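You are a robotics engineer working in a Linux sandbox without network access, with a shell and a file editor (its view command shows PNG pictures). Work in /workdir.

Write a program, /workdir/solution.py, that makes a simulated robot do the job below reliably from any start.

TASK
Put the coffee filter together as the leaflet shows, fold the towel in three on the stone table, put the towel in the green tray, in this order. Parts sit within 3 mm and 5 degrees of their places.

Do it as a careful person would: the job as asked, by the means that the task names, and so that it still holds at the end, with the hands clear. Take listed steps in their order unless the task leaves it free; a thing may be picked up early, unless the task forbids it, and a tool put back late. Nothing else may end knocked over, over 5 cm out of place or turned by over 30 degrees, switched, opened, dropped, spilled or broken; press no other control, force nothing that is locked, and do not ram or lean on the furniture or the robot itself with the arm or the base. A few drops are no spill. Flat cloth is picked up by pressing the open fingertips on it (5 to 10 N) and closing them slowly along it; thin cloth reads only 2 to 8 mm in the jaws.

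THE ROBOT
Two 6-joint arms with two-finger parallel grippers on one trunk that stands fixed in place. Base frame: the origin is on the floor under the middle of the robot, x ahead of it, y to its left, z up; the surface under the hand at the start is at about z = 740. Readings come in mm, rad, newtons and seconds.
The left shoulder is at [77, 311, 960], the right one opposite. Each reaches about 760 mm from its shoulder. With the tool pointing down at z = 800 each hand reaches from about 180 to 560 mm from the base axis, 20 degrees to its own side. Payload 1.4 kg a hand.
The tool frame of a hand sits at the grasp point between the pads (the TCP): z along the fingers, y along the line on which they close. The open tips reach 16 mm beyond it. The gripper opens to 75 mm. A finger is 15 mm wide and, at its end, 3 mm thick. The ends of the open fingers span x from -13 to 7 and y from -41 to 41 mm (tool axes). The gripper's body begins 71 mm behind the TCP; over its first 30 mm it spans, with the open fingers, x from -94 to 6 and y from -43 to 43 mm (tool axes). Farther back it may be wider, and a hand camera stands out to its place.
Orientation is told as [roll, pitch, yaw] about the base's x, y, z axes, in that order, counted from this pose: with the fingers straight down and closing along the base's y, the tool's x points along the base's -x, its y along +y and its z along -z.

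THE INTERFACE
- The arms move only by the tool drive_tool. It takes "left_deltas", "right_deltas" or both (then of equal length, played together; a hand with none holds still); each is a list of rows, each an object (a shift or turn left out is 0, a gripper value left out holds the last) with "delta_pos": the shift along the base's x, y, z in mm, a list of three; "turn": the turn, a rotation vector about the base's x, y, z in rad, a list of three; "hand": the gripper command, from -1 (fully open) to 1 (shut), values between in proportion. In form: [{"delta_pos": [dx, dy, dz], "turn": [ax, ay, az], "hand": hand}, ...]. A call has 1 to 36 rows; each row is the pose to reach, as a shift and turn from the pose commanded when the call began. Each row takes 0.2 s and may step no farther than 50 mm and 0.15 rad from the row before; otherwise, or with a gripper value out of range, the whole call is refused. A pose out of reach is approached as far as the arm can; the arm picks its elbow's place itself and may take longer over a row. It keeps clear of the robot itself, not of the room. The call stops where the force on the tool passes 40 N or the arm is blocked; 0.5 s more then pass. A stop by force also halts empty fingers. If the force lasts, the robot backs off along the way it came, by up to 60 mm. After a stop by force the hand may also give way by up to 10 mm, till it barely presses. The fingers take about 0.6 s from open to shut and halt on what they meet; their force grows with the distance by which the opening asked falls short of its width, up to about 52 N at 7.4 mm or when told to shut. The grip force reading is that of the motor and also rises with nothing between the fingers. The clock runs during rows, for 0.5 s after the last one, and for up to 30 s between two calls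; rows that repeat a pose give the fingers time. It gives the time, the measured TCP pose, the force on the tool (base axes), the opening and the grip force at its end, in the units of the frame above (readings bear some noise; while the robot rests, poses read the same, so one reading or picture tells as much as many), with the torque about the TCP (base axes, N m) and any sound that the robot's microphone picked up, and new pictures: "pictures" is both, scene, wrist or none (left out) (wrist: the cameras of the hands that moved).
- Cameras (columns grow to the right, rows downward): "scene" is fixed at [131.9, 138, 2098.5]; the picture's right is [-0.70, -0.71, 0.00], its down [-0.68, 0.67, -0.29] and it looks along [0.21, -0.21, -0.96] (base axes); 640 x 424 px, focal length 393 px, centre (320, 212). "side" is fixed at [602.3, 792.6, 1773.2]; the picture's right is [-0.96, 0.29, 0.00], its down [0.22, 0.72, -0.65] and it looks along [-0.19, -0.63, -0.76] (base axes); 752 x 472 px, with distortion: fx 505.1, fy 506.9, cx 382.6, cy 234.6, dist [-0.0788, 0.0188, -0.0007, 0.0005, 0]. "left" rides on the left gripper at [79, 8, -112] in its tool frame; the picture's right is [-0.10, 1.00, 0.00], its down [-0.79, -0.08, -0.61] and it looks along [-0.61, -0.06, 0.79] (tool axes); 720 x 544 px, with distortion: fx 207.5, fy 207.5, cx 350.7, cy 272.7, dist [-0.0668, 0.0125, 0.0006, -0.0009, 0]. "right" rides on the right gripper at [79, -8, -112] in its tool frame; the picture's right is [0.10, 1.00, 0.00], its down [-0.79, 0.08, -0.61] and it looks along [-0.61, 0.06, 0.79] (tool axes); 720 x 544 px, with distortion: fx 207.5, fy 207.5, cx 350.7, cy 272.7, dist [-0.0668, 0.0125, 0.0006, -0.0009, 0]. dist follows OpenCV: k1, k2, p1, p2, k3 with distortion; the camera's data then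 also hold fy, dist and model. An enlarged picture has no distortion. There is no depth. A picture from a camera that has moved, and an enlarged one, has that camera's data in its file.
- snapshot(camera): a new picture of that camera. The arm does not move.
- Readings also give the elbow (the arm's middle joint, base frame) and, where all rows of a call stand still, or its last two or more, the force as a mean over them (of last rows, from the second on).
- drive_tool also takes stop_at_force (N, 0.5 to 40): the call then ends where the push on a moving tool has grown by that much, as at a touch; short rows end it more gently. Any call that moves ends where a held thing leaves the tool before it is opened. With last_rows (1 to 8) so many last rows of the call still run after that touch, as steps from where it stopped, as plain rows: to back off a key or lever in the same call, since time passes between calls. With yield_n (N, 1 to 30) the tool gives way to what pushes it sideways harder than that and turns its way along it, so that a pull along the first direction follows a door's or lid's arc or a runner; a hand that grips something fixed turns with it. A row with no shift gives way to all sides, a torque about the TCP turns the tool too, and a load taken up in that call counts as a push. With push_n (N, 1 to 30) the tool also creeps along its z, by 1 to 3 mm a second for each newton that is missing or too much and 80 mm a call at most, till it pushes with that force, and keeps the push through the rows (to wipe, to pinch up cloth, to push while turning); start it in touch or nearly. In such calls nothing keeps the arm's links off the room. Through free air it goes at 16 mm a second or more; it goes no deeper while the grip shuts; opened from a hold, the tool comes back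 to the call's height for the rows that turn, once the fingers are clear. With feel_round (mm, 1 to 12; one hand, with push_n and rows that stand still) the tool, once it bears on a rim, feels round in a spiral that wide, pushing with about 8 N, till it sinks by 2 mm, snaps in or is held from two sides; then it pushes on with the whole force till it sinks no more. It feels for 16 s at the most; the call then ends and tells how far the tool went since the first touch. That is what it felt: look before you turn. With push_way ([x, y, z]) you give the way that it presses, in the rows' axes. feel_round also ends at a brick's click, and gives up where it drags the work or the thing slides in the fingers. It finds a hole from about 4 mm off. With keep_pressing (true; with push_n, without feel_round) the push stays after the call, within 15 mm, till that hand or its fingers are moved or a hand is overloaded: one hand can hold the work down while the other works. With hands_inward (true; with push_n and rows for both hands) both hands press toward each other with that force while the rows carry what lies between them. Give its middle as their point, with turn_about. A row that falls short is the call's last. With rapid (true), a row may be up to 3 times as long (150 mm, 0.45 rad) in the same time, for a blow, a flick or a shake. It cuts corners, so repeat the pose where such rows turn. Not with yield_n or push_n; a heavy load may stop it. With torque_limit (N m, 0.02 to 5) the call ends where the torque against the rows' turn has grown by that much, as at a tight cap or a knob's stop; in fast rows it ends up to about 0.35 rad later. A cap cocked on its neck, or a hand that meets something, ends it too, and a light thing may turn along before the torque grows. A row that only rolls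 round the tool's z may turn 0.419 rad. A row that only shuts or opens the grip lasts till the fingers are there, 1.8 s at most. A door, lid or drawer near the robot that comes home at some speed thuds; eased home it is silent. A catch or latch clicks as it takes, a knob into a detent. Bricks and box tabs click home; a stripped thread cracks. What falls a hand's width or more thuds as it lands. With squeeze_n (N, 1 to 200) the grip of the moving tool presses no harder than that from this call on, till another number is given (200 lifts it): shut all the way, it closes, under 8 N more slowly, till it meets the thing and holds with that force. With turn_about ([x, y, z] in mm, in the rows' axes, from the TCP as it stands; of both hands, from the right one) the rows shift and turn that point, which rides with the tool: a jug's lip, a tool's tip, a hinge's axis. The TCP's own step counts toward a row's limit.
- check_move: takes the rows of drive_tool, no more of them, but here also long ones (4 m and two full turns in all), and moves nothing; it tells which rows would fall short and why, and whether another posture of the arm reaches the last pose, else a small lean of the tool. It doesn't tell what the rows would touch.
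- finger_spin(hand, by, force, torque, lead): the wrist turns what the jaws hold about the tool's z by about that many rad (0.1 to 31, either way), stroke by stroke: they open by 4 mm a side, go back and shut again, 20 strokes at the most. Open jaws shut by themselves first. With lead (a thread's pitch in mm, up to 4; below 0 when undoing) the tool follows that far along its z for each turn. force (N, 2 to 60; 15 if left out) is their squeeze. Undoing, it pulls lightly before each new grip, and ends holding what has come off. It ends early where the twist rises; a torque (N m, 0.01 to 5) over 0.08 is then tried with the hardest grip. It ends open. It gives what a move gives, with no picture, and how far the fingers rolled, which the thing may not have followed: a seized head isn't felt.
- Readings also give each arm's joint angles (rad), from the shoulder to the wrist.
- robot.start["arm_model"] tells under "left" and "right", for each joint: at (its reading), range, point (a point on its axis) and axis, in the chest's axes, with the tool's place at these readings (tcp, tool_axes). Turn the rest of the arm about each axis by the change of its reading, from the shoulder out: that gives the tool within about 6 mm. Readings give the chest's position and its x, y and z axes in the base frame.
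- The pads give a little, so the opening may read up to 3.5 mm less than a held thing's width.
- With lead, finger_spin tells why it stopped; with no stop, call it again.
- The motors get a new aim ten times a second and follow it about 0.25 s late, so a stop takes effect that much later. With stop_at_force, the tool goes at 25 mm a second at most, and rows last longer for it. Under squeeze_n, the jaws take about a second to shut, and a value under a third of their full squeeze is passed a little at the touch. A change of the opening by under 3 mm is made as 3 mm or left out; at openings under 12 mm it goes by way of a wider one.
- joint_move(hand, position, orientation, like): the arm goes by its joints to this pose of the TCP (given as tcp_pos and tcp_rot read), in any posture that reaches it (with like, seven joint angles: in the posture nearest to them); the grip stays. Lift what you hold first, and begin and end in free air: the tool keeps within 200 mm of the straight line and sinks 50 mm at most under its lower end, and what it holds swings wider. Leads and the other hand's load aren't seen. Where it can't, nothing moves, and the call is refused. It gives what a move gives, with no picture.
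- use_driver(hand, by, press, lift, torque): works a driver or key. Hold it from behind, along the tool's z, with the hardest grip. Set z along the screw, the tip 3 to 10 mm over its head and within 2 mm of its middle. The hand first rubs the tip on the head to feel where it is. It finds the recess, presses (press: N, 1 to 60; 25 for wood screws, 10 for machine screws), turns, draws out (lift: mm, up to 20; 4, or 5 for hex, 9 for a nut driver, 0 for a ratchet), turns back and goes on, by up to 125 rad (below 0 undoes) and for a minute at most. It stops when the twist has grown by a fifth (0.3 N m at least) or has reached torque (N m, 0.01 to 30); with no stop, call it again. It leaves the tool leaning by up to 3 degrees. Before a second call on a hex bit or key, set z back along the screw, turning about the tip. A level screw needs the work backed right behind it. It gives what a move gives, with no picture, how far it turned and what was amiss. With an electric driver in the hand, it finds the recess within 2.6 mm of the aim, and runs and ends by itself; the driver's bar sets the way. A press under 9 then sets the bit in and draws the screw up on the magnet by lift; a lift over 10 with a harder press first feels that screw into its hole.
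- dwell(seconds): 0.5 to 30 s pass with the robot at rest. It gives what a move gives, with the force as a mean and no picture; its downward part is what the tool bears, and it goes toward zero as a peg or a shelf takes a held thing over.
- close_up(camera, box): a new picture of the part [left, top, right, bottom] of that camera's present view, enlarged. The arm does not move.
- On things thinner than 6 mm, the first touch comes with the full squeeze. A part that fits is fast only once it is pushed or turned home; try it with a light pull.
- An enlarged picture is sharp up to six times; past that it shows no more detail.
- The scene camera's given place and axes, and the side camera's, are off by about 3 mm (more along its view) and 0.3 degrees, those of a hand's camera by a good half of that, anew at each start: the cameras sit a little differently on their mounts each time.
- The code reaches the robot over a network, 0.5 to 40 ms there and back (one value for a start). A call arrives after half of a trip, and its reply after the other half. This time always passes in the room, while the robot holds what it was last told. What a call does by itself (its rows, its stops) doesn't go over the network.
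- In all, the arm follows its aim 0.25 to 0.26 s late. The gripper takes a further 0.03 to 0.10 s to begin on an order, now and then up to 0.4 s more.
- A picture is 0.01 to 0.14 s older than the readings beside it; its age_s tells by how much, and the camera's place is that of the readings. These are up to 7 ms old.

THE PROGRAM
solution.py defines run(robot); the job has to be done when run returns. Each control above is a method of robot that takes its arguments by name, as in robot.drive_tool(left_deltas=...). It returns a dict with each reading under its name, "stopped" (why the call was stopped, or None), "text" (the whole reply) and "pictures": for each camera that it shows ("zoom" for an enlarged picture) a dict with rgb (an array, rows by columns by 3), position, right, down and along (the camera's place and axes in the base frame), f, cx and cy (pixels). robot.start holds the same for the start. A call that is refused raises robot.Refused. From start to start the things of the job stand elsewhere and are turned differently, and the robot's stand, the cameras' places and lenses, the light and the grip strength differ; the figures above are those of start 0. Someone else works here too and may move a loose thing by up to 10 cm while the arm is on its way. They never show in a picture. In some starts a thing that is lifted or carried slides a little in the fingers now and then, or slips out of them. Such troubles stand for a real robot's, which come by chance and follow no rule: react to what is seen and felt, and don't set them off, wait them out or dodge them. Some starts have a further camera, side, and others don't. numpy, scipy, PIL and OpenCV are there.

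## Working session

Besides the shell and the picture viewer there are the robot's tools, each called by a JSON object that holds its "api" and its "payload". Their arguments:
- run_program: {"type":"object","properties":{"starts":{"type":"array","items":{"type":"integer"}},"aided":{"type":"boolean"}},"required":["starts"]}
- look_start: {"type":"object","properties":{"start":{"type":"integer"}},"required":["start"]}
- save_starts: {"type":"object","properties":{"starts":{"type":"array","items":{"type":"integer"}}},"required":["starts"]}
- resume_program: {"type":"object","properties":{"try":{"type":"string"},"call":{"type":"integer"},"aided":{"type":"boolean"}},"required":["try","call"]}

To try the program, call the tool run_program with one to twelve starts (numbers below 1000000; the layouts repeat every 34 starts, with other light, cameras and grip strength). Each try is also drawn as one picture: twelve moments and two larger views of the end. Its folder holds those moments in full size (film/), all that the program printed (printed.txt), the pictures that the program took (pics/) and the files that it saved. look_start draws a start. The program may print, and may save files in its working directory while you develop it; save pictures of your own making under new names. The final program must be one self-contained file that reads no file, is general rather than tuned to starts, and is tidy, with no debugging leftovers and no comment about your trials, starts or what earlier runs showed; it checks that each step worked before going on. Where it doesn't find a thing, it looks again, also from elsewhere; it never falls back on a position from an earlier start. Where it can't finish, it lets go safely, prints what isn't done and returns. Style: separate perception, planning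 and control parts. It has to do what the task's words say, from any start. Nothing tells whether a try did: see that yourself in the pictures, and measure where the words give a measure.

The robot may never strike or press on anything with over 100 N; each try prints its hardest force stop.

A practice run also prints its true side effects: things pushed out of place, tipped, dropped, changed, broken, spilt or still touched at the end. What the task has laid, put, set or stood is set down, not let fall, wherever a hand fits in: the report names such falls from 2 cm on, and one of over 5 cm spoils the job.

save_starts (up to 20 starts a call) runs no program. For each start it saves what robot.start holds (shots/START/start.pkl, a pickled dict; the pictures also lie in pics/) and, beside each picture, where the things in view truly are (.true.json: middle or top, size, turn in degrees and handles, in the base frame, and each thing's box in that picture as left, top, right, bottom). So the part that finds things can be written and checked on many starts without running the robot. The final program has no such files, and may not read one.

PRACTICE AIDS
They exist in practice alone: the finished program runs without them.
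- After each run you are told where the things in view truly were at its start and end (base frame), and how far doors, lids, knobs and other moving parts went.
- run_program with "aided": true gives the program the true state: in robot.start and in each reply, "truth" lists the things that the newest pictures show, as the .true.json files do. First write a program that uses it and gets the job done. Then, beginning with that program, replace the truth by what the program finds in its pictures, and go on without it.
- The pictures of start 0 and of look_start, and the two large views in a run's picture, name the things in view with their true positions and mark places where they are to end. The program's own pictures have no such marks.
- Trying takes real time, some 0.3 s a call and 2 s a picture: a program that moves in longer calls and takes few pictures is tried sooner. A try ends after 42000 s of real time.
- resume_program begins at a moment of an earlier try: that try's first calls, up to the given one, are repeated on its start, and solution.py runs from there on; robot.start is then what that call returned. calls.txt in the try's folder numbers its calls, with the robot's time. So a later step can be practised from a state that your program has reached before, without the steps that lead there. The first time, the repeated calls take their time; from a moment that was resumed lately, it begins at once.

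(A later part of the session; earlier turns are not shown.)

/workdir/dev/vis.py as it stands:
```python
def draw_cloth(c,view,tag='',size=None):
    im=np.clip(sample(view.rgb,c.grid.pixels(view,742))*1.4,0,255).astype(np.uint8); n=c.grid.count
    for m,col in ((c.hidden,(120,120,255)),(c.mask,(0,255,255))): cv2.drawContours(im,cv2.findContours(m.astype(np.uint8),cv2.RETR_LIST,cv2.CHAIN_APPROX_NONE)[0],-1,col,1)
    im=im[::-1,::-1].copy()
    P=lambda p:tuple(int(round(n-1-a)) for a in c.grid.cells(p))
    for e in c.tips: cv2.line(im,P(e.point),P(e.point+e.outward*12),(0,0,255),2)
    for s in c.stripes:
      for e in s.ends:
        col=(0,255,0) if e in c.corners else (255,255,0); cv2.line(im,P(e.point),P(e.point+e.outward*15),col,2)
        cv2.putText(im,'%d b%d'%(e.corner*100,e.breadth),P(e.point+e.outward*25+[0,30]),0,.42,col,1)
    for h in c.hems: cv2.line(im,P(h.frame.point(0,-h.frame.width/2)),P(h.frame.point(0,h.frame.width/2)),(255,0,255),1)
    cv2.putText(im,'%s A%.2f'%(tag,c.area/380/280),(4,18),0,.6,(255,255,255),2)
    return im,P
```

```bash
cd /workdir; cat dev/tw.py dev/e20.py dev/e23.py dev/cl1.py dev/harness.py dev/cl0.py; cat dev/lg.sh dev/tops.sh dev/pick.py; df -h /workdir | tail -1; ls runs | tail -14
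```

```text
exec(open('/workdir/dev/vis.py').read())
DEV={}
def posts_from_truth(B):
    T=B.rig.robot.truth; B.posts=[(*(np.array(T[n]['centre'])+toff(B))[:2],32.,895. if 'cup' in n else 825.) for n in T if 'filter' in n and 'board' not in n and 'leaflet' not in n]
def tcorners(J): return np.array(J.rig.robot.truth['towel']['own_corners'])+toff(J.bench)
def put(im,txt): cv2.putText(im,txt,(4,432),0,.8,(0,0,0),4); cv2.putText(im,txt,(4,432),0,.8,(255,255,255),2)
_look=TowelJob.look
def dev_look(self,camera,*a,**k):
    c=_look(self,camera,*a,**k); spy=self.rig.robot; v=self.rig.true_view(camera,View(spy.last['pictures']['zoom'])); t=spy.truth['towel']; C=tcorners(self); tag=sys._getframe(1).f_code.co_name.replace('from_','')[:4]+'F'*bool(self.folded)+'H'*bool(self.by_hem)
    im,P0=draw_cloth(c,v,''); f=441/len(im); im=cv2.resize(im,(441,441)); P=lambda p:tuple(int(a*f) for a in P0(p))
    put(im,'%d #%d %s o%.2f'%(start_no(),spy.n,tag,t['lies_open']))
    for i,p in enumerate(C): cv2.putText(im,str(i),P(p),0,.7,(255,0,255),2)
    TowelJob.im=(im,P,'top_%03d.png'%spy.n); cv2.imwrite(TowelJob.im[2],im[...,::-1])
    print('LOOK #%d'%spy.n,tag,np.c_[self.planner.lane.local(C),C[:,2]-740].astype(int).tolist(),[int(norm(C[i]-C[i-1])) for i in range(4)],t['lies_open'],t['top_z'],'hems',[(int(h.frame.width),len(h.corners),int(h.flaw),int(h.overhang)) for h in c.hems],{k:v for k,v in t.items() if k not in('name','centre','corners','own_corners','lies_open','top_z','box')} or '')
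    pickle.dump((v,t,self.bench.slabs,toff(self.bench),c.grid.origin,c.grid.count,self.bench.table_colours[camera],self.planner.lane,tag),open('look_%03d.pkl'%spy.n,'wb'))
    return c
TowelJob.look=dev_look
_pinch=ClothHands.pinch
def dev_pinch(self,pinches):
    if hasattr(TowelJob,'im'):
        im,P,f=TowelJob.im
        for h,p in pinches.items():
            d=left_of(heading(p.yaw))*p.width/2; cv2.line(im,P(p.xy-d),P(p.xy+d),(0,0,0),3); cv2.putText(im,h[0].upper(),P(p.xy+d),0,.8,(0,0,0),2)
        cv2.imwrite(f,im[...,::-1])
    held=_pinch(self,pinches)
    for h,p in pinches.items():
        print('PINCH #%d'%self.rig.robot.n,h,'flat' if p.edge.flat else 'end' if p.edge.striped else 'tip','V%s b%d w%d'%(getattr(p.edge,'v','-'),p.edge.breadth,p.width),'op',self.arms[h].opening,'tilt %.2f'%np.arccos(-self.arms[h].aim[1][2,2]),'err',np.r_[(self.tip(h)[:2]-p.xy-p.sweep)@np.c_[heading(p.yaw),left_of(heading(p.yaw))],self.tip(h)[2]-740])
        if DEV.get('shots') and p.edge.flat: shot(self.bench,self,h,'',45)
    return held
ClothHands.pinch=dev_pinch
def side_top(J,tag,P=None,rad=330):
    B=J.bench; B.rig.rest(); side_view(B.rig.robot,at(J.planner.lane.point(-90,0),930) if P is None else P,rad); im=B.rig.robot.last['pictures']['zoom']['rgb']; w=im.shape[1]; im=cv2.resize(im[:,w//2-236:w//2+236],(441,441))
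    im=np.clip(im*1.3,0,255).astype(np.uint8); put(im,'%d #%d %s'%(start_no(),B.rig.robot.n,tag)); cv2.imwrite('top_%03d.png'%B.rig.robot.n,im[...,::-1])
def holds(J):
    C=tcorners(J); return {h:(int(np.linalg.norm(C-J.hands.tip(h),axis=1).argmin()),int(np.linalg.norm(C-J.hands.tip(h),axis=1).min()),J.rig.arms[h].opening) for h in J.hands.holding(SIDES)}
_hl=hang_length
def hang_length(view,tip,table):
    L=_hl(view,tip,table); J=DEV['J']; C=tcorners(J); print('HANG #%d est %d true %d'%(J.rig.robot.n,L,tip[2]-C[:,2].min()),holds(J))
    pickle.dump((view,tip,table,C),open('hang_%03d.pkl'%J.rig.robot.n,'wb')); return L
_spread=TowelJob.stretch
def dev_spread(self):
    a=self.span; DEV['T']=[]; s=_spread(self); self.rig.picture('scene'); print('SPREAD #%d'%self.rig.robot.n,int(a),int(self.span),holds(self),DEV['T'][-2:],'hang',int(self.hands.tip('left')[2]-tcorners(self)[:,2].min()),'of',int(self.hands.tip('left')[2]-740)); return s
TowelJob.stretch=dev_spread
_ten=ClothHands.tension
def dev_ten(self):
    t=_ten(self); DEV['T'].append((int(self.span()),round(float(t),1))); return t
ClothHands.tension=dev_ten
_press=ClothHands.press
def dev_press(self,w,sh,sq):
    if sq>20: print('STIFF',{h:self.arms[h].opening for h in w})
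    _press(self,w,sh,sq)
ClothHands.press=dev_press
_pd=TowelJob.put_down
def dev_pd(self):
    import traceback; e=sys.exc_info(); spy=self.rig.robot
    print('TROUBLE #%d'%spy.n,e[1],'>'.join(f.name for f in traceback.extract_tb(e[2]) if 'dev_' not in f.name))
    self.rig.robot=None; pickle.dump(self,open('trouble_%03d.pkl'%spy.n,'wb')); self.rig.robot=spy; _pd(self)
TowelJob.put_down=dev_pd
_sv=TowelJob.survey
def dev_sv(self):
    self.bench.park()
    if self.folded: checkpoint(self,self.rig,'f_%d'%(self.rig.robot.n+1))
    if self.rig.robot.t>DEV.get('limit',1e9): raise SystemError('time')
    return _sv(self)
TowelJob.survey=dev_sv
for _n in ('from_one_hand','from_both_hands'):
    def _w(f):
        def dev_g(J):
            if J.rig.robot.t>DEV.get('limit',1e9)+60: raise SystemError('time')
            return f(J)
        return dev_g
    setattr(TowelJob,_n,_w(getattr(TowelJob,_n)))
def true_err(C):
    best=None
    for m in (1,-1):
        I=np.array([(0,140*m),(0,-140*m),(THIRD,-140*m),(THIRD,140*m)],float); I-=I.mean(0); X=C[:,:2]-C[:,:2].mean(0)
        a=np.arctan2(np.sum(I[:,0]*X[:,1]-I[:,1]*X[:,0]),np.sum(I*X)); e=np.linalg.norm(I@rotation([0,0,a])[:2,:2].T-X,axis=1)
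        if best is None or e.max()<best.max(): best=e
    return best
_flaw=Cloth.fold_flaw
def dev_flaw(self):
    J=DEV['J']; f=_flaw(self); b=self.box(); C=tcorners(J); t=J.bench.slab('tray')
    print('PACKET #%d t%d flaw %.0f true'%(J.rig.robot.n,J.rig.robot.t,f),true_err(C).astype(int),'hems %d %d'%(norm(C[0]-C[1]),norm(C[2]-C[3])),'%d x %d'%(b.length,b.width),'out %d'%t.distance(self.points).max(),'at',t.local(b.middle).astype(int),'z',int(C[:,2].max()-740)); return f
Cloth.fold_flaw=dev_flaw
_so=ClothHands.smooth_out
def dev_so(self):
    J=DEV['J']; C=tcorners(J); op=[self.arms[h].opening for h in SIDES]; sp=self.span(); _so(self); self.rig.picture('scene'); D=tcorners(J); i=min((0,2),key=lambda i:norm(D[i]+D[i+1]-self.tip('left')-self.tip('right')))
    print('WIPE #%d'%self.rig.robot.n,sys._getframe(1).f_code.co_name,op,'span %d hem before %d after %d z'%(sp,norm(C[i]-C[i+1]),norm(D[i]-D[i+1])),(D[i:i+2,2]-740).astype(int))
ClothHands.smooth_out=dev_so
_FI,_TI,_job=FilterJob.__init__,TowelJob.__init__,run
def dev_fi(self,B): checkpoint(B,B.rig,'cal'); _FI(self,B); FD['J']=self
def dev_ti(self,B):
    note(FD['J'],'END'); B.park(); checkpoint(B,B.rig,'filter'); DEV['limit']=B.rig.robot.t+LIMIT; DEV['t0']=B.rig.robot.t; DEV['J']=self; _TI(self,B)
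FilterJob.__init__,TowelJob.__init__=dev_fi,dev_ti
_fpd=FilterJob.put_down
def dev_fpd(self):
    if sys.exc_info()[1]: print('FILTERFAIL',sys.exc_info()[1])
    _fpd(self)
FilterJob.put_down=dev_fpd
LIMIT=600
def run(robot):
    global WIPE
    WIPE=(7,10)[start_no()%2]
    spy=Spy(robot); _job(spy); print('DONE t%d towel %d'%(spy.t,spy.t-DEV.get('t0',0)))
_FI,_TI=FilterJob.__init__,TowelJob.__init__
def dev_fi(self,B): _FI(self,B); FD['J']=self
FilterJob.__init__=dev_fi
_ih=FilterJob.in_hand
def dev_ih(self,held,*a):
    r=_ih(self,held,*a)
    if r is None or r is held or norm(r.centre-held.centre)>4: print('INHAND #%d'%self.rig.robot.n,held.kind.name,'lost' if r is None else 'unseen' if r is held else r.centre-held.centre)
    return r
FilterJob.in_hand=dev_ih
PV=[dict(bite=36,roll=.22,push=7),dict(bite=48,roll=.2,push=7),dict(bite=60,roll=.16,push=7),dict(bite=48,roll=.2,push=13),dict(bite=56,roll=.32,push=7)]
def plan(J,box,target,floor,V,draws):
    P=J.planner; choices=[]; bite=V['bite']; last=148-bite; top=floor+TOWEL_WIDTH-bite
    for end in (1,-1):
        e=Edge(box.point(end*box.length/2,0),end*box.along,layers=3)
        for p in P.pinches('right',e,True):
            jaws=left_of(heading(p.yaw)); outer=np.sign(e.outward@jaws); skid=p.xy-(e.point-outer*jaws*14)
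            p.width=8+bite; p.roll=-V['roll']*outer; p.sweep=-outer*jaws*p.width/2; p.xy=e.point-outer*jaws*(bite-8)/2+skid; grip=p.xy+p.sweep
            for rank,(high,low,draw) in enumerate(itertools.product((.25,.5,.75,1.),(.25,0,-.25),draws)):
                high,low=-outer*high,-outer*low; yaw=p.yaw+wrap(angle_of(draw)-angle_of(e.outward)); f=V['first']
                way=[stance(grip-45*e.outward,TABLE_Z+75,p.yaw,p.roll),stance(grip-100*e.outward,top+60,p.yaw,high if abs(high)<.3 else np.sign(high)*.3)]+[
                  stance(target.middle+a*draw,z,yaw,r) for a,z,r in ((f,top+60,high),(f,top+12,high),(min(f+top-floor-30,last-25),floor+45,low),(last-20,floor+38,low),(last,floor+14,low))]
                r=Route(P.room,P.arms,{'right':[p.at(TABLE_Z)]+way},np.inf,0.0)
                if r.lack<=0: t=r.tilts['right']; choices.append((abs(t[3:]).max()+abs(t[2])/4+abs(t[0])/2+rank/150,p,way,draw,t))
    for _,p,way,draw,t in sorted(choices,key=by_worth):
        if P.fits({'right':p.way()+way},60.): return p,way,draw,t
    raise Failure('no way')
def packet_frame(J,cloth,outward):
    """indices: head bottom, head top, tail bottom, tail top"""
    C=tcorners(J); st=max(cloth.stripes,key=lambda s:s.length); top=min((0,2),key=lambda i:norm((C[i]+C[i+1])[:2]/2-st.middle)); bot=2-top
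    o=lambda i:sorted((i,i+1),key=lambda k:-C[k,:2]@outward); (hb,tb),(ht,tt)=o(bot),o(top); return [hb,ht,tb,tt]
def trial(J,cloth):
    B,H,rig=J.bench,J.hands,J.rig; spy=rig.robot; k=DEV['k']=DEV.get('k',start_no())+1; box=cloth.box(); tray=B.slab('tray'); inside=tray.distance(box.middle)<0
    V=dict(PV[k%5]); DEV['m']=m=DEV.get('m',start_no())+(not inside); V['wipe']=(k//2)%2; V['first']=-150 if inside else (-145,-195,-195)[m%3]
    if inside:
        L=J.planner.lane; target=Rect(L.point(-140,-15),L.angle+np.pi/2,340,180); floor=TABLE_Z; draws=(target.along,-target.along)
    else: target=tray; floor=TRAY_FLOOR_Z; draws=(-tray.along*np.sign(tray.along[0]),)
    p,way,draw,tilts=plan(J,box,target,floor,V,draws); e=p.edge; idx=packet_frame(J,cloth,e.outward); C0=tcorners(J)[idx]
    F=Rect(e.point,angle_of(e.outward),0,0); tag='#%d %s b%d r%.2f p%d'%(spy.n,'OUT' if inside else 'IN ',V['bite'],V['roll'],V['push'])
    H.carry({'right':p.way()},(45.,40.,14.),{'right':p.width}); rig.settle({'right':rig.arms['right'].aim},2.,1)
    sh=np.r_[np.zeros(8),np.linspace(0,1,10),1]
    rig.stand({'right':p.width*(1-sh)},{'right':np.outer(np.r_[sh[1:],1],at(p.sweep,0))},push_n=float(V['push']),push_way=[0,0,-1],squeeze_n=32.)
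    op0=rig.arms['right'].opening; z0=H.tip('right')[2]-740; shot(B,H,'right','shut %d'%start_no(),55)
    H.carry({'right':way[:1]},25.,best_tilt=0.); op1=rig.arms['right'].opening
    v=rig.close_up('right',around(at(e.point-25*e.outward,770),95)); C1=tcorners(J)[idx]; tip=H.tip('right'); d=np.linalg.norm(C1-tip,axis=1)
    good=d[0]<88 and d[1]<88 and norm(C1[0]-C0[0])>25
    pickle.dump((v,e.point,e.outward,tip,B.table_colours['right'],C0,C1,op1,good,tag),open('lift_%03d.pkl'%spy.n,'wb'))
    print('CATCH',tag,'edges',F.local(C0[:2])[:,0].astype(int),'op %.1f>%.1f z%.0f'%(op0,op1,z0),'dist',d[:2].astype(int),'z',(C1[:2,2]-740).astype(int),'moved %d'%norm(C1[0]-C0[0]),'GOOD' if good else 'BAD')
    T=Rect(target.middle,angle_of(draw),0,0); loc=lambda:np.c_[T.local(tcorners(J)[idx]),tcorners(J)[idx][:,2]-740].astype(int).tolist()
    if not good:
        H.carry({'right':[stance(p.xy+p.sweep,TABLE_Z+12,p.yaw,p.roll)]},20.); H.let_go(['right'],32.); return
    H.carry({'right':way[1:3]},25.,best_tilt=0.); rig.picture('scene'); tip=H.tip('right'); over=(np.array(loc())-np.r_[T.local(tip),tip[2]-740]).astype(int).tolist()
    print('OVER',tag,'op',rig.arms['right'].opening,'roll %.2f tilt %.2f'%(way[2][4],tilts[3]),over)
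    H.carry({'right':way[3:]},25.,best_tilt=0.); rig.picture('scene'); held=loc()
    if V['wipe']:
        rig.stand({'right':[14.]*2}); s=H.stance('right'); s[4]=way[-1][4]
        H.carry({'right':[np.r_[s[:2]+o*draw,floor+z,s[3:]] for o,z in ((4,10),(V['bite']-6,10),(V['bite']-4,32))]},12.,best_tilt=0.); H.let_go(['right'],20.)
    else: H.let_go(['right'],32.)
    rig.picture('scene'); print('LAID',tag,'f%d w%d'%(V['first'],V['wipe']),loc(),'err',true_err(tcorners(J))[idx].astype(int),'before',true_err(np.array([C0[idx.index(i)] for i in range(4)]))[idx].astype(int))
    print('HELD',tag,held)
_ft=TowelJob.from_table
def dev_ft(self):
    if self.folded:
        cloth=self.survey()
        if cloth.fold_flaw()<45 and true_err(tcorners(self)).max()<48 and cloth.stripes:
            try: trial(self,cloth); return False
            except Failure as f:
                print('NOWAY',f)
                if self.hands.holding(): raise
        self.folded=False
    return _ft(self)
TowelJob.from_table=dev_ft
def run(robot):
    spy=Spy(robot); B=Bench(Rig(spy)); B.calibrate()
    try: F=FilterJob(B); F.run(); note(F,'END')
    except Failure as f: print('FILTERFAIL',f); posts_from_truth(B)
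    B.park(); DEV['limit']=spy.t+1000; J=DEV['J']=TowelJob(B)
    try: J.run()
    except SystemError: print('DONE time')
def shot(B,H,h,tag,rad=60):
    z=B.rig.close_up(h,around(H.tip(h),rad)); im=cv2.resize(z.rgb,(360,272),interpolation=cv2.INTER_AREA); cv2.putText(im,'%s %s %.1f'%(h[0],tag,B.rig.arms[h].opening),(3,260),0,.6,(255,255,0),1); cv2.imwrite('w_%03d.png'%B.rig.robot.n,im[...,::-1])
def sshot(B,P,rad,tag):
    B.rig.rest(); side_view(B.rig.robot,P,rad); im=cv2.resize(B.rig.robot.last['pictures']['zoom']['rgb'],(433,272),interpolation=cv2.INTER_AREA)[:,36:396].copy(); cv2.putText(im,tag,(3,260),0,.6,(255,255,0),1); cv2.imwrite('w_%03d.png'%B.rig.robot.n,im[...,::-1])
def far_pair(C):
    pair=max(((0,1),(2,3)),key=lambda p:C[p[0],0]+C[p[1],0]); i,j=sorted(pair,key=lambda i:-C[i,1]); return C[i,:2],C[j,:2]
def grab(B,H,spots,**kw):
    held=H.pinch(spots,**kw)
    for k in range(3):
        miss={h:spots[h] for h in spots if h not in held}
        if not miss: break
        print('MISS',list(miss)); H.let_go(list(miss)); held+=H.pinch(miss,**kw)
    return held


# ---- development harness
import os, sys, time, pickle
np.set_printoptions(precision=1,suppress=True,linewidth=170)
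def start_no(): return int(os.getcwd().split('_start')[1].split('_')[0])
def _register():
    import types
    m=types.ModuleType(__name__); m.__dict__.update(globals()); sys.modules[__name__]=m
class Spy:
    def __init__(s,robot):
        _register(); Spy.me=s
        s.r=robot; s.start=robot.start; s.Refused=robot.Refused; s.n=0; s.t0=time.time(); s.t=0
        s.truth={t['name']:t for t in robot.start.get('truth',[])}
        sys.stdout=open('log.txt','w',buffering=1)
    def __getattr__(s,name):
        if name.startswith('__'): raise AttributeError(name)
        def call(**kw):
            r=getattr(s.r,name)(**kw); s.n+=1; s.last=r; s.t=r.get('time_s',s.t)
            for t in r.get('truth',[]): s.truth[t['name']]=t
            notes=[l for l in r.get('text','').split('\n') if not l.startswith(('time_s','left_','right_','chest','left joints allow','right joints allow','taken','every row')) and 'of its own' not in l and l.strip()]
            if name=='drive_tool':
                print('#%d t=%.0f/%.0f'%(s.n,s.t,time.time()-s.t0),*['%s[%d] %s F%s op %s'%(h[0],len(kw[h+'_deltas']),r[h+'_tcp_pos'],r[h+'_contact_force'],r[h+'_opening']) for h in SIDES if h+'_deltas' in kw],{k:v for k,v in kw.items() if 'deltas' not in k} or '',*[n[:220] for n in notes])
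            elif notes and name!='dwell': print('#%d'%s.n,name,*[n[:220] for n in notes])
            return r
        return call
def checkpoint(obj,rig,name):
    spy=rig.robot; rig.stand({'left':[None]}); rig.robot=None
    pickle.dump((obj,spy.n,spy.truth),open('ck_%s.pkl'%name,'wb')); rig.robot=spy; print('CHECKPOINT',name,spy.n)
def restore(robot,run,name):
    _register()
    obj,n,truth=pickle.load(open('/workdir/runs/%s_start%d/ck_%s.pkl'%(run,start_no(),name),'rb'))
    spy=Spy(robot); spy.n=n; spy.truth=truth; obj.rig.robot=spy; return obj
def side_view(spy,P,rad):
    if not hasattr(Spy,'sv'): Spy.sv=View(spy.start['pictures']['side'] if 'side' in spy.start.get('pictures',{}) else spy.snapshot(camera='side')['pictures']['side'])
    v=Spy.sv; u=v.project(np.array(P,float)); h=v.size*np.clip(2*rad*v.focal[0]/norm(v.position-P)/v.size[1],1/6,.95)/2; u=np.clip(u,h,v.size-h)
    spy.close_up(camera='side',box=[int(a) for a in np.r_[u-h,u+h]])
def toff(B):
    T=B.rig.robot.truth; return at((B.slabs['tray'][:2]-T['green tray']['centre'][:2]+B.slabs['board'][:2]-T['coffee filter board']['centre'][:2])/2,0)
def look(B,rad=260,park=True,tag=''):
    if park: B.park()
    spy=B.rig.robot; z=B.rig.close_up('scene',around(spy.truth['towel']['centre'],rad)); t=spy.truth['towel']; C=np.array(t['own_corners'])
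    print('LOOK #%d'%spy.n,tag,C.astype(int).tolist(),[int(norm(C[i]-C[i-1])) for i in range(4)],t['lies_open'],t['top_z'],{k:v for k,v in t.items() if k not in('name','centre','corners','own_corners','lies_open','top_z','box')} or '')
    g=Grid((430,B.mid),300,1.25); im=sample(z.rgb,g.pixels(z,741))[::-1,::-1].copy(); cv2.putText(im,'%d #%d %s'%(start_no(),spy.n,tag),(5,20),0,.7,(255,255,0),2); cv2.imwrite('top_%03d.png'%spy.n,im[...,::-1])
    pickle.dump((z,t,B.slabs,toff(B)),open('look_%03d.pkl'%spy.n,'wb'))
    return C+toff(B),np.array(t['centre'])+toff(B)
_calibrate=calibrate
def calibrate(k,scenes,shots,places):
    r=_calibrate(k,scenes,shots,places); print('CAL',{c:(len(v),round(float(np.median(v)),2)) for c,v in r[3].items()},*[np.degrees(e.values[:6]) for e in r[0].values()])
    pickle.dump((scenes[0],shots,Spy.me.truth),open('cal.pkl','wb')); return r
#!/bin/bash
# lg.sh RUN pattern [starts]
cd /workdir; r=$1; p=$2; shift; shift
for d in $(ls -d runs/${r}_start* | sort -V); do s=${d##*start}; if [ $# -gt 0 ] && [[ ! " $* " =~ " $s " ]]; then continue; fi; echo "== $s"; grep -E "$p" $d/log.txt | cut -c1-${W:-130}; grep -A40 "^EXC" $d/log.txt | grep -E '^  File|Failure|Error' | sed 's/.*, in //' | tr '\n' '>' | cut -c1-220; done
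#!/bin/bash
# tops.sh RUN cols width : one row of top views per start
cd /workdir; python3 - "$@" <<'P'
import sys,glob,cv2,numpy as np
run,cols,W=sys.argv[1],int(sys.argv[2]),int(sys.argv[3]); rows=[]; sel=sys.argv[4:]
for d in sorted(glob.glob(f'runs/{run}_start*')):
    if sel and d.split('start')[1] not in sel: continue
    ims=[cv2.resize(cv2.imread(f),(W,W),interpolation=cv2.INTER_AREA) for f in sorted(glob.glob(d+'/top_*.png'))]
    if not ims: continue
    ims+=[ims[0]*0]*(-len(ims)%cols); rows+=[np.hstack(ims[i:i+cols]) for i in range(0,len(ims),cols)]
cv2.imwrite('dev/m.png',np.vstack(rows))
P
import sys,cv2,numpy as np,glob
run,cols,W=sys.argv[1],int(sys.argv[2]),int(sys.argv[3]); ims=[]
for a in sys.argv[4:]:
    s,ns=a.split(':')
    for f in (sorted(glob.glob(f'/workdir/runs/{run}_start{s}/top_*.png')) if ns=='*' else [f'/workdir/runs/{run}_start{s}/top_%03d.png'%int(n) for n in ns.split(',')]): ims.append(cv2.resize(cv2.imread(f),(W,W),interpolation=cv2.INTER_AREA))
ims+=[ims[0]*0]*(-len(ims)%cols); cv2.imwrite('/workdir/dev/m.png',np.vstack([np.hstack(ims[i:i+cols]) for i in range(0,len(ims),cols)]))
/dev/vda        252G   16G   66G  19% /
038_start70
038_start73
039_start37
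039_start39
039_start41
039_start43
039_start44
039_start50
039_start51
039_start53
039_start55
039_start59
039_start72
039_start74
```

```bash
cd /workdir; ls runs/029_start0/top_* runs/029_start15/top_* | tr '\n' ' ' | sed 's/runs.029_//g'; python3 dev/pick.py 029 3 400 0:331,342,355 15:377,389,401; grep -n -A22 "def second_fold" runs/029_start0/solution.py | head -80
```

```text
start0/top_249.png start0/top_264.png start0/top_277.png start0/top_290.png start0/top_308.png start0/top_316.png start0/top_331.png start0/top_342.png start0/top_355.png start15/top_314.png start15/top_326.png start15/top_342.png start15/top_359.png start15/top_369.png start15/top_377.png start15/top_389.png start15/top_401.png 2250:    def second_fold(self, hem, pinches):
2251-        """Turn the far third toward the robot over the other two."""
2252-        self.folds = 1
2253-        if self.take(pinches):
2254-            end = NEAR + Pinch.INSET + 15
2255-            places = ((-Pinch.INSET - 18, TABLE_Z + 38), (-THIRD / 2 - 12, TABLE_Z + 78), (-THIRD, TABLE_Z + 96),
2256-                      (-1.45 * THIRD, TABLE_Z + 80), (end + 20, TABLE_Z + 45), (end, TABLE_Z + 15))
2257-            self.folds = 2 * self.fold(hem, places, dict.fromkeys(SIDES, 0.0))
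2258-
2259-    def into_tray(self, cloth):
2260-        """Take the folded towel by one end and draw it down into the tray."""
2261-        self.folds = 2
2262-        side, pinch, way = self.planner.tray_way(cloth.box())
2263-        if self.take({side: pinch}):
2264-            self.hands.carry({side: way}, 25.0)
2265-            self.hands.let_go([side], pinch.width)
2266-
2267-
2268-# ---- development harness
2269-import os, sys, time, pickle
2270-np.set_printoptions(precision=1,suppress=True,linewidth=170)
2271-def start_no(): return int(os.getcwd().split('_start')[1].split('_')[0])
2272-def _register():
```

View /workdir/dev/m.png

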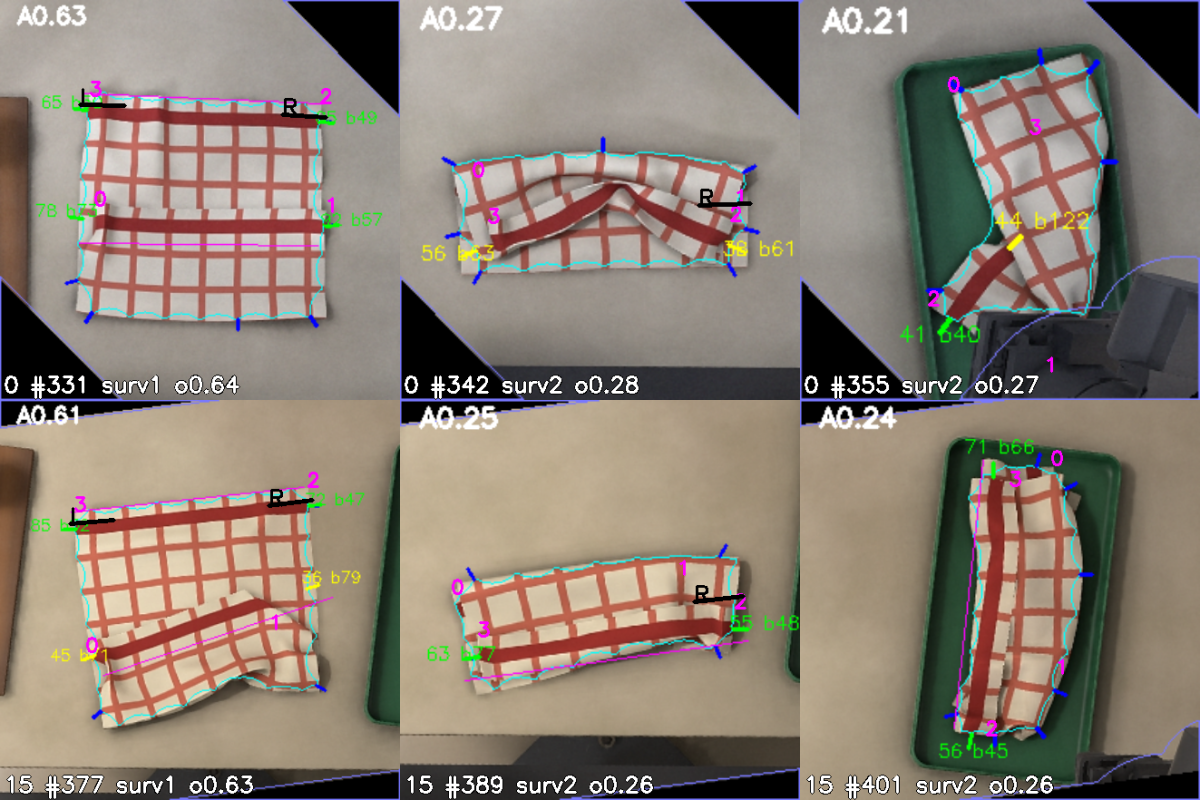

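```bash
cd /workdir; W=190 dev/lg.sh 039 'CATCH|OVER|LAID' | grep -v '^$'; W=150 dev/lg.sh 038 'PACKET' | head -60
```

```text
== 37
== 39
== 41
== 43
== 44
CATCH #474 IN  b36 r0.22 p7 edges [-3 -8] op 3.2>2.9 z5 dist [38 52] z [63 76] moved 81 GOOD
OVER #474 IN  b36 r0.22 p7 op 2.6 roll 0.50 tilt -0.00 [[32, -64, -118], [31, 50, 4], [23, 40, -301], [-33, 40, -263]]
LAID #474 IN  b36 r0.22 p7 f-145 w0 [[52, -69, 8], [139, 56, 10], [-66, 25, 5], [-127, 75, 10]] err [65 15 90 45] before [ 4 11 18  9]
CATCH #589 IN  b48 r0.20 p7 edges [-9 -6] op 8.0>3.2 z4 dist [61 46] z [60 86] moved 77 GOOD
OVER #589 IN  b48 r0.20 p7 op 3.2 roll 0.50 tilt -0.00 [[38, -45, -8], [14, 49, 10], [29, -44, -278], [-19, 62, -261]]
LAID #589 IN  b48 r0.20 p7 f-195 w1 [[105, -66, 6], [112, 49, 20], [-109, -34, 11], [-163, 63, 24]] err [17 19 51 15] before [7 6 4 4]
== 50
CATCH #369 IN  b48 r0.20 p7 edges [ 1 -3] op 10.1>4.3 z1 dist [42 63] z [76 87] moved 110 GOOD
OVER #369 IN  b48 r0.20 p7 op 4.3 roll 0.50 tilt -0.00 [[30, -27, -156], [18, 43, 12], [-15, -44, -270], [-49, -36, -234]]
LAID #369 IN  b48 r0.20 p7 f-145 w1 [[12, -11, 6], [147, 55, 5], [-151, -1, 5], [-113, 27, 37]] err [105  27  34  83] before [ 1  4  6 10]
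== 51
== 53
== 55
== 59
== 72
CATCH #382 IN  b48 r0.20 p13 edges [1 0] op 3.2>3.2 z4 dist [50 44] z [57 83] moved 81 GOOD
OVER #382 IN  b48 r0.20 p13 op 2.8 roll 0.50 tilt -0.00 [[41, -23, -153], [18, 38, 9], [-68, 113, -294], [-18, 25, -252]]
LAID #382 IN  b48 r0.20 p13 f-195 w0 [[-23, -36, 5], [125, 44, 12], [-164, 125, 1], [-128, 28, 8]] err [ 80  29  77 138] before [15 15  4  5]
CATCH #494 IN  b56 r0.32 p7 edges [-1 -5] op 2.8>2.8 z13 dist [60 43] z [20 82] moved 82 GOOD
OVER #494 IN  b56 r0.32 p7 op 2.8 roll 0.50 tilt -0.00 [[21, -15, -50], [7, 43, 10], [25, -69, -279], [-42, 38, -253]]
LAID #494 IN  b56 r0.32 p7 f-195 w1 [[82, -8, 6], [113, 34, 23], [-167, -77, 19], [-158, 29, 29]] err [55 37  4 24] before [12 11 11 25]
CATCH #864 IN  b36 r0.22 p7 edges [ -1 -10] op 5.0>3.2 z8 dist [45 59] z [70 64] moved 83 GOOD
OVER #864 IN  b36 r0.22 p7 op 3.2 roll 0.50 tilt -0.00 [[24, -19, -15], [4, 59, -13], [21, -91, -275], [-19, -2, -247]]
LAID #864 IN  b36 r0.22 p7 f-145 w1 [[128, -6, 5], [113, 50, 14], [-89, -71, 5], [-110, 10, 14]] err [42 43 34 33] before [17 15  9 23]
== 74
CATCH #369 IN  b36 r0.22 p7 edges [ -5 -13] op 5.6>3.1 z7 dist [65 48] z [65 68] moved 82 GOOD
OVER #369 IN  b36 r0.22 p7 op 3.1 roll 0.50 tilt -0.00 [[22, -61, 0], [-2, 49, 2], [13, -64, -278], [-44, 60, -262]]
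LAID #369 IN  b36 r0.22 p7 f-145 w1 [[125, -39, 5], [125, 44, 8], [-113, -57, 5], [-149, 75, 14]] err [20 27 29  9] before [ 5  8 13 11]
CATCH #405 OUT b48 r0.20 p7 edges [ 3 -4] op 4.9>4.5 z5 dist [32 42] z [90 68] moved 115 GOOD
OVER #405 OUT b48 r0.20 p7 op 4.5 roll 1.00 tilt -0.00 [[23, -14, 0], [18, 31, -15], [42, -59, -254], [-36, 82, -229]]
LAID #405 OUT b48 r0.20 p7 f-150 w0 [[131, -39, 1], [141, 45, 1], [-82, -52, 1], [-140, 74, 1]] err [26 28 44 13] before [20 27 29  9]
CATCH #428 IN  b60 r0.16 p7 edges [-5  3] op 4.2>4.2 z1 dist [34 38] z [73 73] moved 111 GOOD
OVER #428 IN  b60 r0.16 p7 op 3.8 roll 0.75 tilt -0.00 [[12, -31, 10], [29, 20, -6], [27, -60, -250], [14, 73, -214]]
LAID #428 IN  b60 r0.16 p7 f-195 w0 [[112, -38, 8], [146, 38, 5], [-118, -68, 7], [-132, 87, 18]] err [37 23 27 13] before [26 28 44 13]
CATCH #451 OUT b48 r0.20 p13 edges [-18   6] op 55.6>56.0 z9 dist [ 98 134] z [5 5] moved 3 BAD
CATCH #467 OUT b56 r0.32 p7 edges [-28   4] op 0.0>0.0 z15 dist [103 144] z [5 5] moved 0 BAD
CATCH #482 OUT b36 r0.22 p7 edges [-24   5] op 2.8>2.1 z6 dist [78 64] z [ 5 56] moved 14 BAD
CATCH #498 OUT b48 r0.20 p7 edges [-22   7] op 3.5>1.8 z11 dist [85 61] z [ 7 74] moved 15 BAD
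CATCH #717 IN  b60 r0.16 p7 edges [-6 -8] op 3.8>3.5 z2 dist [55 38] z [64 70] moved 92 GOOD
OVER #717 IN  b60 r0.16 p7 op 3.5 roll 0.75 tilt -0.00 [[28, -40, -15], [6, 39, 6], [13, 8, -243], [12, 90, -212]]
LAID #717 IN  b60 r0.16 p7 f-195 w1 [[119, -76, 5], [160, 42, 5], [-109, 13, 6], [-97, 86, 17]] err [17  9 31 28] before [ 5 18 41 21]
== 35
PACKET #379 t463 flaw 17 true [8 5 6 7] hems 284 275 293 x 142 out 409 at [-122  349] z 18
run>run>run>run>from_table>dev_sv>survey>dev_look>TypeError: can't multiply sequence by non-int of type 'numpy.bool'>
== 37
== 38
PACKET #481 t586 flaw 7 true [8 5 3 6] hems 285 281 289 x 131 out 440 at [-68 382] z 15
run>run>run>run>from_table>dev_sv>survey>dev_look>TypeError: can't multiply sequence by non-int of type 'numpy.bool'>
== 40
PACKET #426 t536 flaw 89 true [ 3 21  6 13] hems 258 270 301 x 135 out 351 at [-41 292] z 5
PACKET #508 t674 flaw 12 true [ 7 20 11 17] hems 271 271 289 x 129 out 378 at [-42 320] z 29
run>run>run>run>from_table>dev_sv>survey>dev_look>TypeError: can't multiply sequence by non-int of type 'numpy.bool'>
== 42
PACKET #361 t442 flaw 8 true [3 6 6 3] hems 285 274 288 x 130 out 353 at [  1 296] z 20
run>run>run>run>from_table>dev_sv>survey>dev_look>TypeError: can't multiply sequence by non-int of type 'numpy.bool'>
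== 45
PACKET #445 t492 flaw 12 true [12  5  7  6] hems 264 285 288 x 135 out 442 at [  7 382] z 16
run>run>run>run>from_table>dev_sv>survey>dev_look>TypeError: can't multiply sequence by non-int of type 'numpy.bool'>
== 47
PACKET #535 t722 flaw 16 true [11 16 13  3] hems 259 283 291 x 131 out 384 at [-162  324] z 23
run>run>run>run>from_table>dev_sv>survey>dev_look>TypeError: can't multiply sequence by non-int of type 'numpy.bool'>
== 49
PACKET #413 t559 flaw 12 true [ 8 15  9  1] hems 261 281 287 x 132 out 367 at [-75 308] z 23
run>run>run>run>from_table>dev_sv>survey>dev_look>TypeError: can't multiply sequence by non-int of type 'numpy.bool'>
== 52
PACKET #340 t385 flaw 7 true [ 3  2 18 13] hems 279 248 291 x 130 out 326 at [-61 270] z 4
run>run>run>run>from_table>dev_sv>survey>dev_look>TypeError: can't multiply sequence by non-int of type 'numpy.bool'>
== 61
PACKET #458 t568 flaw 24 true [12 31 18  6] hems 247 280 286 x 129 out 287 at [-15 236] z 22
run>run>run>run>from_table>dev_sv>survey>dev_look>TypeError: can't multiply sequence by non-int of type 'numpy.bool'>
== 70
run>run>run>run>dev_g>    if J.rig.robot.t>DEV.get('limit',1e9)+60: raise SystemError('time')>SystemError: time>
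== 73
PACKET #531 t640 flaw 6 true [ 7 13  2 15] hems 268 271 283 x 131 out 433 at [ 47 379] z 18
run>run>run>run>from_table>dev_sv>survey>dev_look>TypeError: can't multiply sequence by non-int of type 'numpy.bool'>
```

```bash
cd /workdir; grep -n "^class \|^def \|    def " src/b_geometry.py src/d_room.py src/dd_parts.py | cut -c1-140; sed -n '/^class Kinematics/,/^class ArmErrors/p' src/b_geometry.py src/d_room.py | head -120; sed -n '/^class Rect/,/^class /p' src/b_geometry.py | head -50; cat dev/off.py dev/t37.py
```

```text
src/b_geometry.py:5:def unit(v):
src/b_geometry.py:10:def norm(v):
src/b_geometry.py:14:def by_worth(entry):
src/b_geometry.py:18:def rotation(vector):
src/b_geometry.py:22:def rotvec(matrix):
src/b_geometry.py:26:def turn_onto(a, b):
src/b_geometry.py:31:def attitude(roll=0.0, pitch=0.0, yaw=0.0):
src/b_geometry.py:38:def yaw_of(axes):
src/b_geometry.py:42:def heading(angle):
src/b_geometry.py:46:def angle_of(v):
src/b_geometry.py:50:def wrap(angle, period=2 * np.pi):
src/b_geometry.py:54:def left_of(v):
src/b_geometry.py:58:def at(xy, z):
src/b_geometry.py:63:def fit(errors, x, mean, spread, scale, rounds=5):
src/b_geometry.py:74:class Rect:
src/b_geometry.py:77:    def __init__(self, middle, angle, length, width):
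src/b_geometry.py:82:    def point(self, along, across):
src/b_geometry.py:85:    def local(self, xy):
src/b_geometry.py:88:    def distance(self, xy):
src/b_geometry.py:93:    def corners(self):
src/b_geometry.py:98:class View:
src/b_geometry.py:101:    def __init__(self, picture):
src/b_geometry.py:111:    def moved(self, turn, shift):
src/b_geometry.py:117:    def project(self, points):
src/b_geometry.py:129:    def sees(self, points, margin=0):
src/b_geometry.py:134:    def pixels(self, points):
src/b_geometry.py:138:    def rays(self, pixels):
src/b_geometry.py:146:    def on_level(self, pixels, z):
src/b_geometry.py:151:def sample(image, pixels):
src/b_geometry.py:157:class Grid:
src/b_geometry.py:160:    def __init__(self, middle, half, step):
src/b_geometry.py:164:    def world(self, cells):
src/b_geometry.py:167:    def cells(self, xy):
src/b_geometry.py:170:    def points(self):
src/b_geometry.py:173:    def pixels(self, view, z):
src/b_geometry.py:177:class Kinematics:
src/b_geometry.py:182:    def __init__(self, model, chest_position, chest_axes):
src/b_geometry.py:200:    def chain(self, q):
src/b_geometry.py:210:    def forward(self, q):
src/b_geometry.py:213:    def bearing(self, xy):
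src/b_geometry.py:216:    def shape(self, position, axes):
src/b_geometry.py:234:    def forearm(self, position, axes):
src/b_geometry.py:244:    def inverse(self, position, axes):
src/b_geometry.py:250:class ArmErrors:
src/b_geometry.py:258:    def __init__(self, kinematics, values=MEAN):
src/b_geometry.py:261:    def shift(self, q, lean):
src/b_geometry.py:268:    def correct(self, view, q, lean):
src/b_geometry.py:275:def correct_scene(view, error):
src/d_room.py:5:def soft(x):
src/d_room.py:10:def disc(radius):
src/d_room.py:14:def blobs(mask):
src/d_room.py:20:def table_colour(view):
src/d_room.py:30:class Colours:
src/d_room.py:33:    def __init__(self, view, table=None, blur=0.8):
src/d_room.py:47:def slab_outline(name, place, eye):
src/d_room.py:65:def placed(points, place):
src/d_room.py:69:def match_outline(view, colours, name, place, search):
src/d_room.py:96:def outline_error(view, place, match):
src/d_room.py:101:def find_slab(view, name):
src/d_room.py:128:def calibrate(kinematics, scene_views, hand_shots, places):
src/d_room.py:140:    def unpack(x):
src/d_room.py:146:    def errors(x):
src/dd_parts.py:5:class Kind:
src/dd_parts.py:8:    def __init__(self, name, radius, level, height, grip_width, grip_level, seat):
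src/dd_parts.py:20:class Part:
src/dd_parts.py:23:    def __init__(self, kind, centre, axis=UP, seen=0.0):
src/dd_parts.py:27:    def tilt(self):
src/dd_parts.py:31:    def lowest(self):
src/dd_parts.py:34:    def point(self, level):
src/dd_parts.py:37:    def moved(self, turn, shift):
src/dd_parts.py:40:    def post(self):
src/dd_parts.py:47:class Sight:
src/dd_parts.py:50:    def __init__(self, view, table):
src/dd_parts.py:56:    def discs(self, middle):
src/dd_parts.py:70:    def shows_knob(self, plunger):
src/dd_parts.py:77:    def track(self, guess, reach, depth, slant, arc=np.pi, bore=False):
src/dd_parts.py:86:        def misfit(x):
class Kinematics:
    """One arm's six working joints (swing, three hinges, wrist yaw, roll), from the robot's model."""

    JOINTS = [0, 1, 3, 4, 5, 6]

    def __init__(self, model, chest_position, chest_axes):
        origin, axes = np.array(chest_position, float), np.array(chest_axes, float)
        self.zero = np.array(model["at"], float)[self.JOINTS]
        self.limits = np.array(model["range"], float)[self.JOINTS]
        self.points = np.array(model["point"], float)[self.JOINTS] @ axes + origin
        self.axes = np.array([unit(a) for a in np.array(model["axis"], float)[self.JOINTS] @ axes])
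        self.tcp = np.array(model["tcp"], float) @ axes + origin
        self.tool = Rotation.from_matrix((np.array(model["tool_axes"], float) @ axes).T).as_matrix()
        self.base = self.points[0, :2]
        wrist = self.points[5] + self.axes[5] * ((self.points[4] - self.points[5]) @ self.axes[5])
        self.wrist = (wrist - self.tcp) @ self.tool
        self.shoulder = np.array([norm(self.points[1, :2] - self.base), self.points[1, 2]])
        self.links = np.linalg.norm(np.diff(np.r_[self.points[1:4], [wrist]], axis=0), axis=1)
        self.shape_zero = self.shape(self.tcp, self.tool)
        self.straight_elbow = self.zero[2] - self.shape_zero[2]
        self.signs = np.sign([wrap(self.shape(*self.forward(self.zero + step)) - self.shape_zero)[i]
                              for i, step in enumerate(0.05 * np.eye(6))])

    def chain(self, q):
        """Tool position and axes, and a point on and the direction of each joint's axis."""
        turn, shift, points, axes = np.eye(3), np.zeros(3), [], []
        for point, axis, angle in zip(self.points, self.axes, q - self.zero):
            points.append(turn @ point + shift)
            axes.append(turn @ axis)
            step = rotation(axis * angle)
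            shift, turn = turn @ (point - step @ point) + shift, turn @ step
        return turn @ self.tcp + shift, turn @ self.tool, np.array(points), np.array(axes)

    def forward(self, q):
        return self.chain(q)[:2]

    def bearing(self, xy):
        return angle_of(np.asarray(xy)[..., :2] - self.base)

    def shape(self, position, axes):
        """The angles from link to link for tool poses, elbow up; not a number out of reach."""
        wrist = position + axes @ self.wrist
        swing = self.bearing(wrist)
        outward, fingers = at(heading(swing), 0), axes[..., 2]
        sideways = np.cross(UP, outward)
        hand = np.arctan2(np.sum(fingers * outward, -1), fingers[..., 2])
        upper, fore, last = self.links
        out = np.linalg.norm(wrist[..., :2] - self.base, axis=-1) - last * np.sin(hand) - self.shoulder[0]
        up = wrist[..., 2] - last * np.cos(hand) - self.shoulder[1]
        cosine = (out ** 2 + up ** 2 - upper ** 2 - fore ** 2) / (2 * upper * fore)
        elbow = np.arccos(np.where(abs(cosine) < 1, cosine, np.nan))
        shoulder = np.arctan2(out, up) - np.arctan2(fore * np.sin(elbow), upper + fore * np.cos(elbow))
        pivot = np.cross(sideways, fingers)
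        return np.stack([swing, shoulder, elbow, hand - shoulder - elbow,
                         np.arcsin(np.clip(np.sum(fingers * sideways, -1), -1, 1)),
                         np.arctan2(np.sum(axes[..., 1] * pivot, -1), np.sum(axes[..., 0] * pivot, -1))], -1)

    def forearm(self, position, axes):
        """For tool poses, points along the forearm and in the motor that stands out from the wrist."""
        swing, shoulder, elbow = np.moveaxis(self.shape(position, axes)[..., :3, None], -2, 0)
        along = self.links[1] * np.array([0.0, 0.25, 0.5, 0.75])
        out = self.shoulder[0] + self.links[0] * np.sin(shoulder) + along * np.sin(shoulder + elbow)
        up = self.shoulder[1] + self.links[0] * np.cos(shoulder) + along * np.cos(shoulder + elbow)
        pivot = np.cross(axes[..., 2], at(left_of(heading(swing[..., 0])), 0))
        motor = position + axes @ self.wrist + 65 * pivot / np.linalg.norm(pivot, axis=-1, keepdims=True)
        return np.concatenate([at(self.base + out[..., None] * heading(swing), up), motor[..., None, :]], axis=-2)

    def inverse(self, position, axes):
        """Joint angles for tool poses, within the joints' ranges or not."""
        middle = self.limits.mean(axis=1)
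        return middle + wrap(self.zero + self.signs * (self.shape(position, axes) - self.shape_zero) - middle)


class ArmErrors:
class Rect:
    """A rectangle on the table: middle, direction of the long side, length and width."""

    def __init__(self, middle, angle, length, width):
        self.middle, self.angle = np.array(middle, float), float(angle)
        self.length, self.width = float(length), float(width)
        self.along, self.across = heading(angle), left_of(heading(angle))

    def point(self, along, across):
        return self.middle + np.multiply.outer(along, self.along) + np.multiply.outer(across, self.across)

    def local(self, xy):
        return (np.asarray(xy)[..., :2] - self.middle) @ np.c_[self.along, self.across]

    def distance(self, xy):
        """Signed distance from the outline, negative inside."""
        d = np.abs(self.local(xy)) - [self.length / 2, self.width / 2]
        return np.linalg.norm(np.maximum(d, 0), axis=-1) + np.minimum(d.max(axis=-1), 0)

    def corners(self):
        return np.array([self.point(a * self.length / 2, b * self.width / 2)
                         for a, b in ((-1, -1), (1, -1), (1, 1), (-1, 1))])


class View:
from S import *
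class R0:
    def __init__(s,st): s.start=st
def setup(s):
    T=truth(s); st=start(s); rig=Rig(R0(st)); B=Bench(rig)
    sc=View(st['pictures']['scene'])
    def slab(n,tn):
        if tn in T: return np.r_[T[tn]['centre'][:2],np.radians(T[tn]['yaw']+90)]
        return find_slab(sc,n)
    B.slabs={'tray':slab('tray','green tray'),'board':slab('board','coffee filter board')}
    B.table=table_frame(B.slab("tray"),B.slab("board"))
    for h in SIDES: rig.arms[h].aim=B.rest_pose(h)
    posts=[(*T[n]['centre'][:2],32.,895. if 'cup' in n else 825.) for n in T if 'filter' in n and 'board' not in n]
    B.posts=posts
    return T,rig,B,sc
from off import *
def posts(B):
    b=B.slab('board'); s=np.sign(b.along@B.table.along); B.posts=[(*b.point(s*70,0),32.,895.)]
for s in range(34):
    T,rig,B,sc=setup(s); posts(B); rig.is_clear=lambda p:True
    t=B.slab('tray'); a=t.along*np.sign(t.along[0]); L=rig.arms['left'].kinematics.base; R=rig.arms['right'].kinematics.base
    lf=left_of(a); res=[]
    for off in (50,-50):
        near=t.middle-125*a+off*lf; far=t.middle+125*a+off*lf
        best=None
        for yl,yr in itertools.product(np.arange(-2.0,0.5,0.25),np.arange(-1.8,1.0,0.25)):
            w={'left':[stance(near,758,yl)],'right':[stance(far,758,yr)]}
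            r=Route(B.room,rig.arms,w,np.inf)
            if best is None or r.lack<best[0]: best=(round(r.lack),round(r.arm_gap),round(yl,2),round(yr,2),round(r.tilts['left'][0],2),round(r.tilts['right'][0],2))
        res.append((int(norm(near-L)),int(norm(far-R)),best))
    print('%2d'%s,t.middle.round(),int(np.degrees(angle_of(a))),res,flush=True)
```

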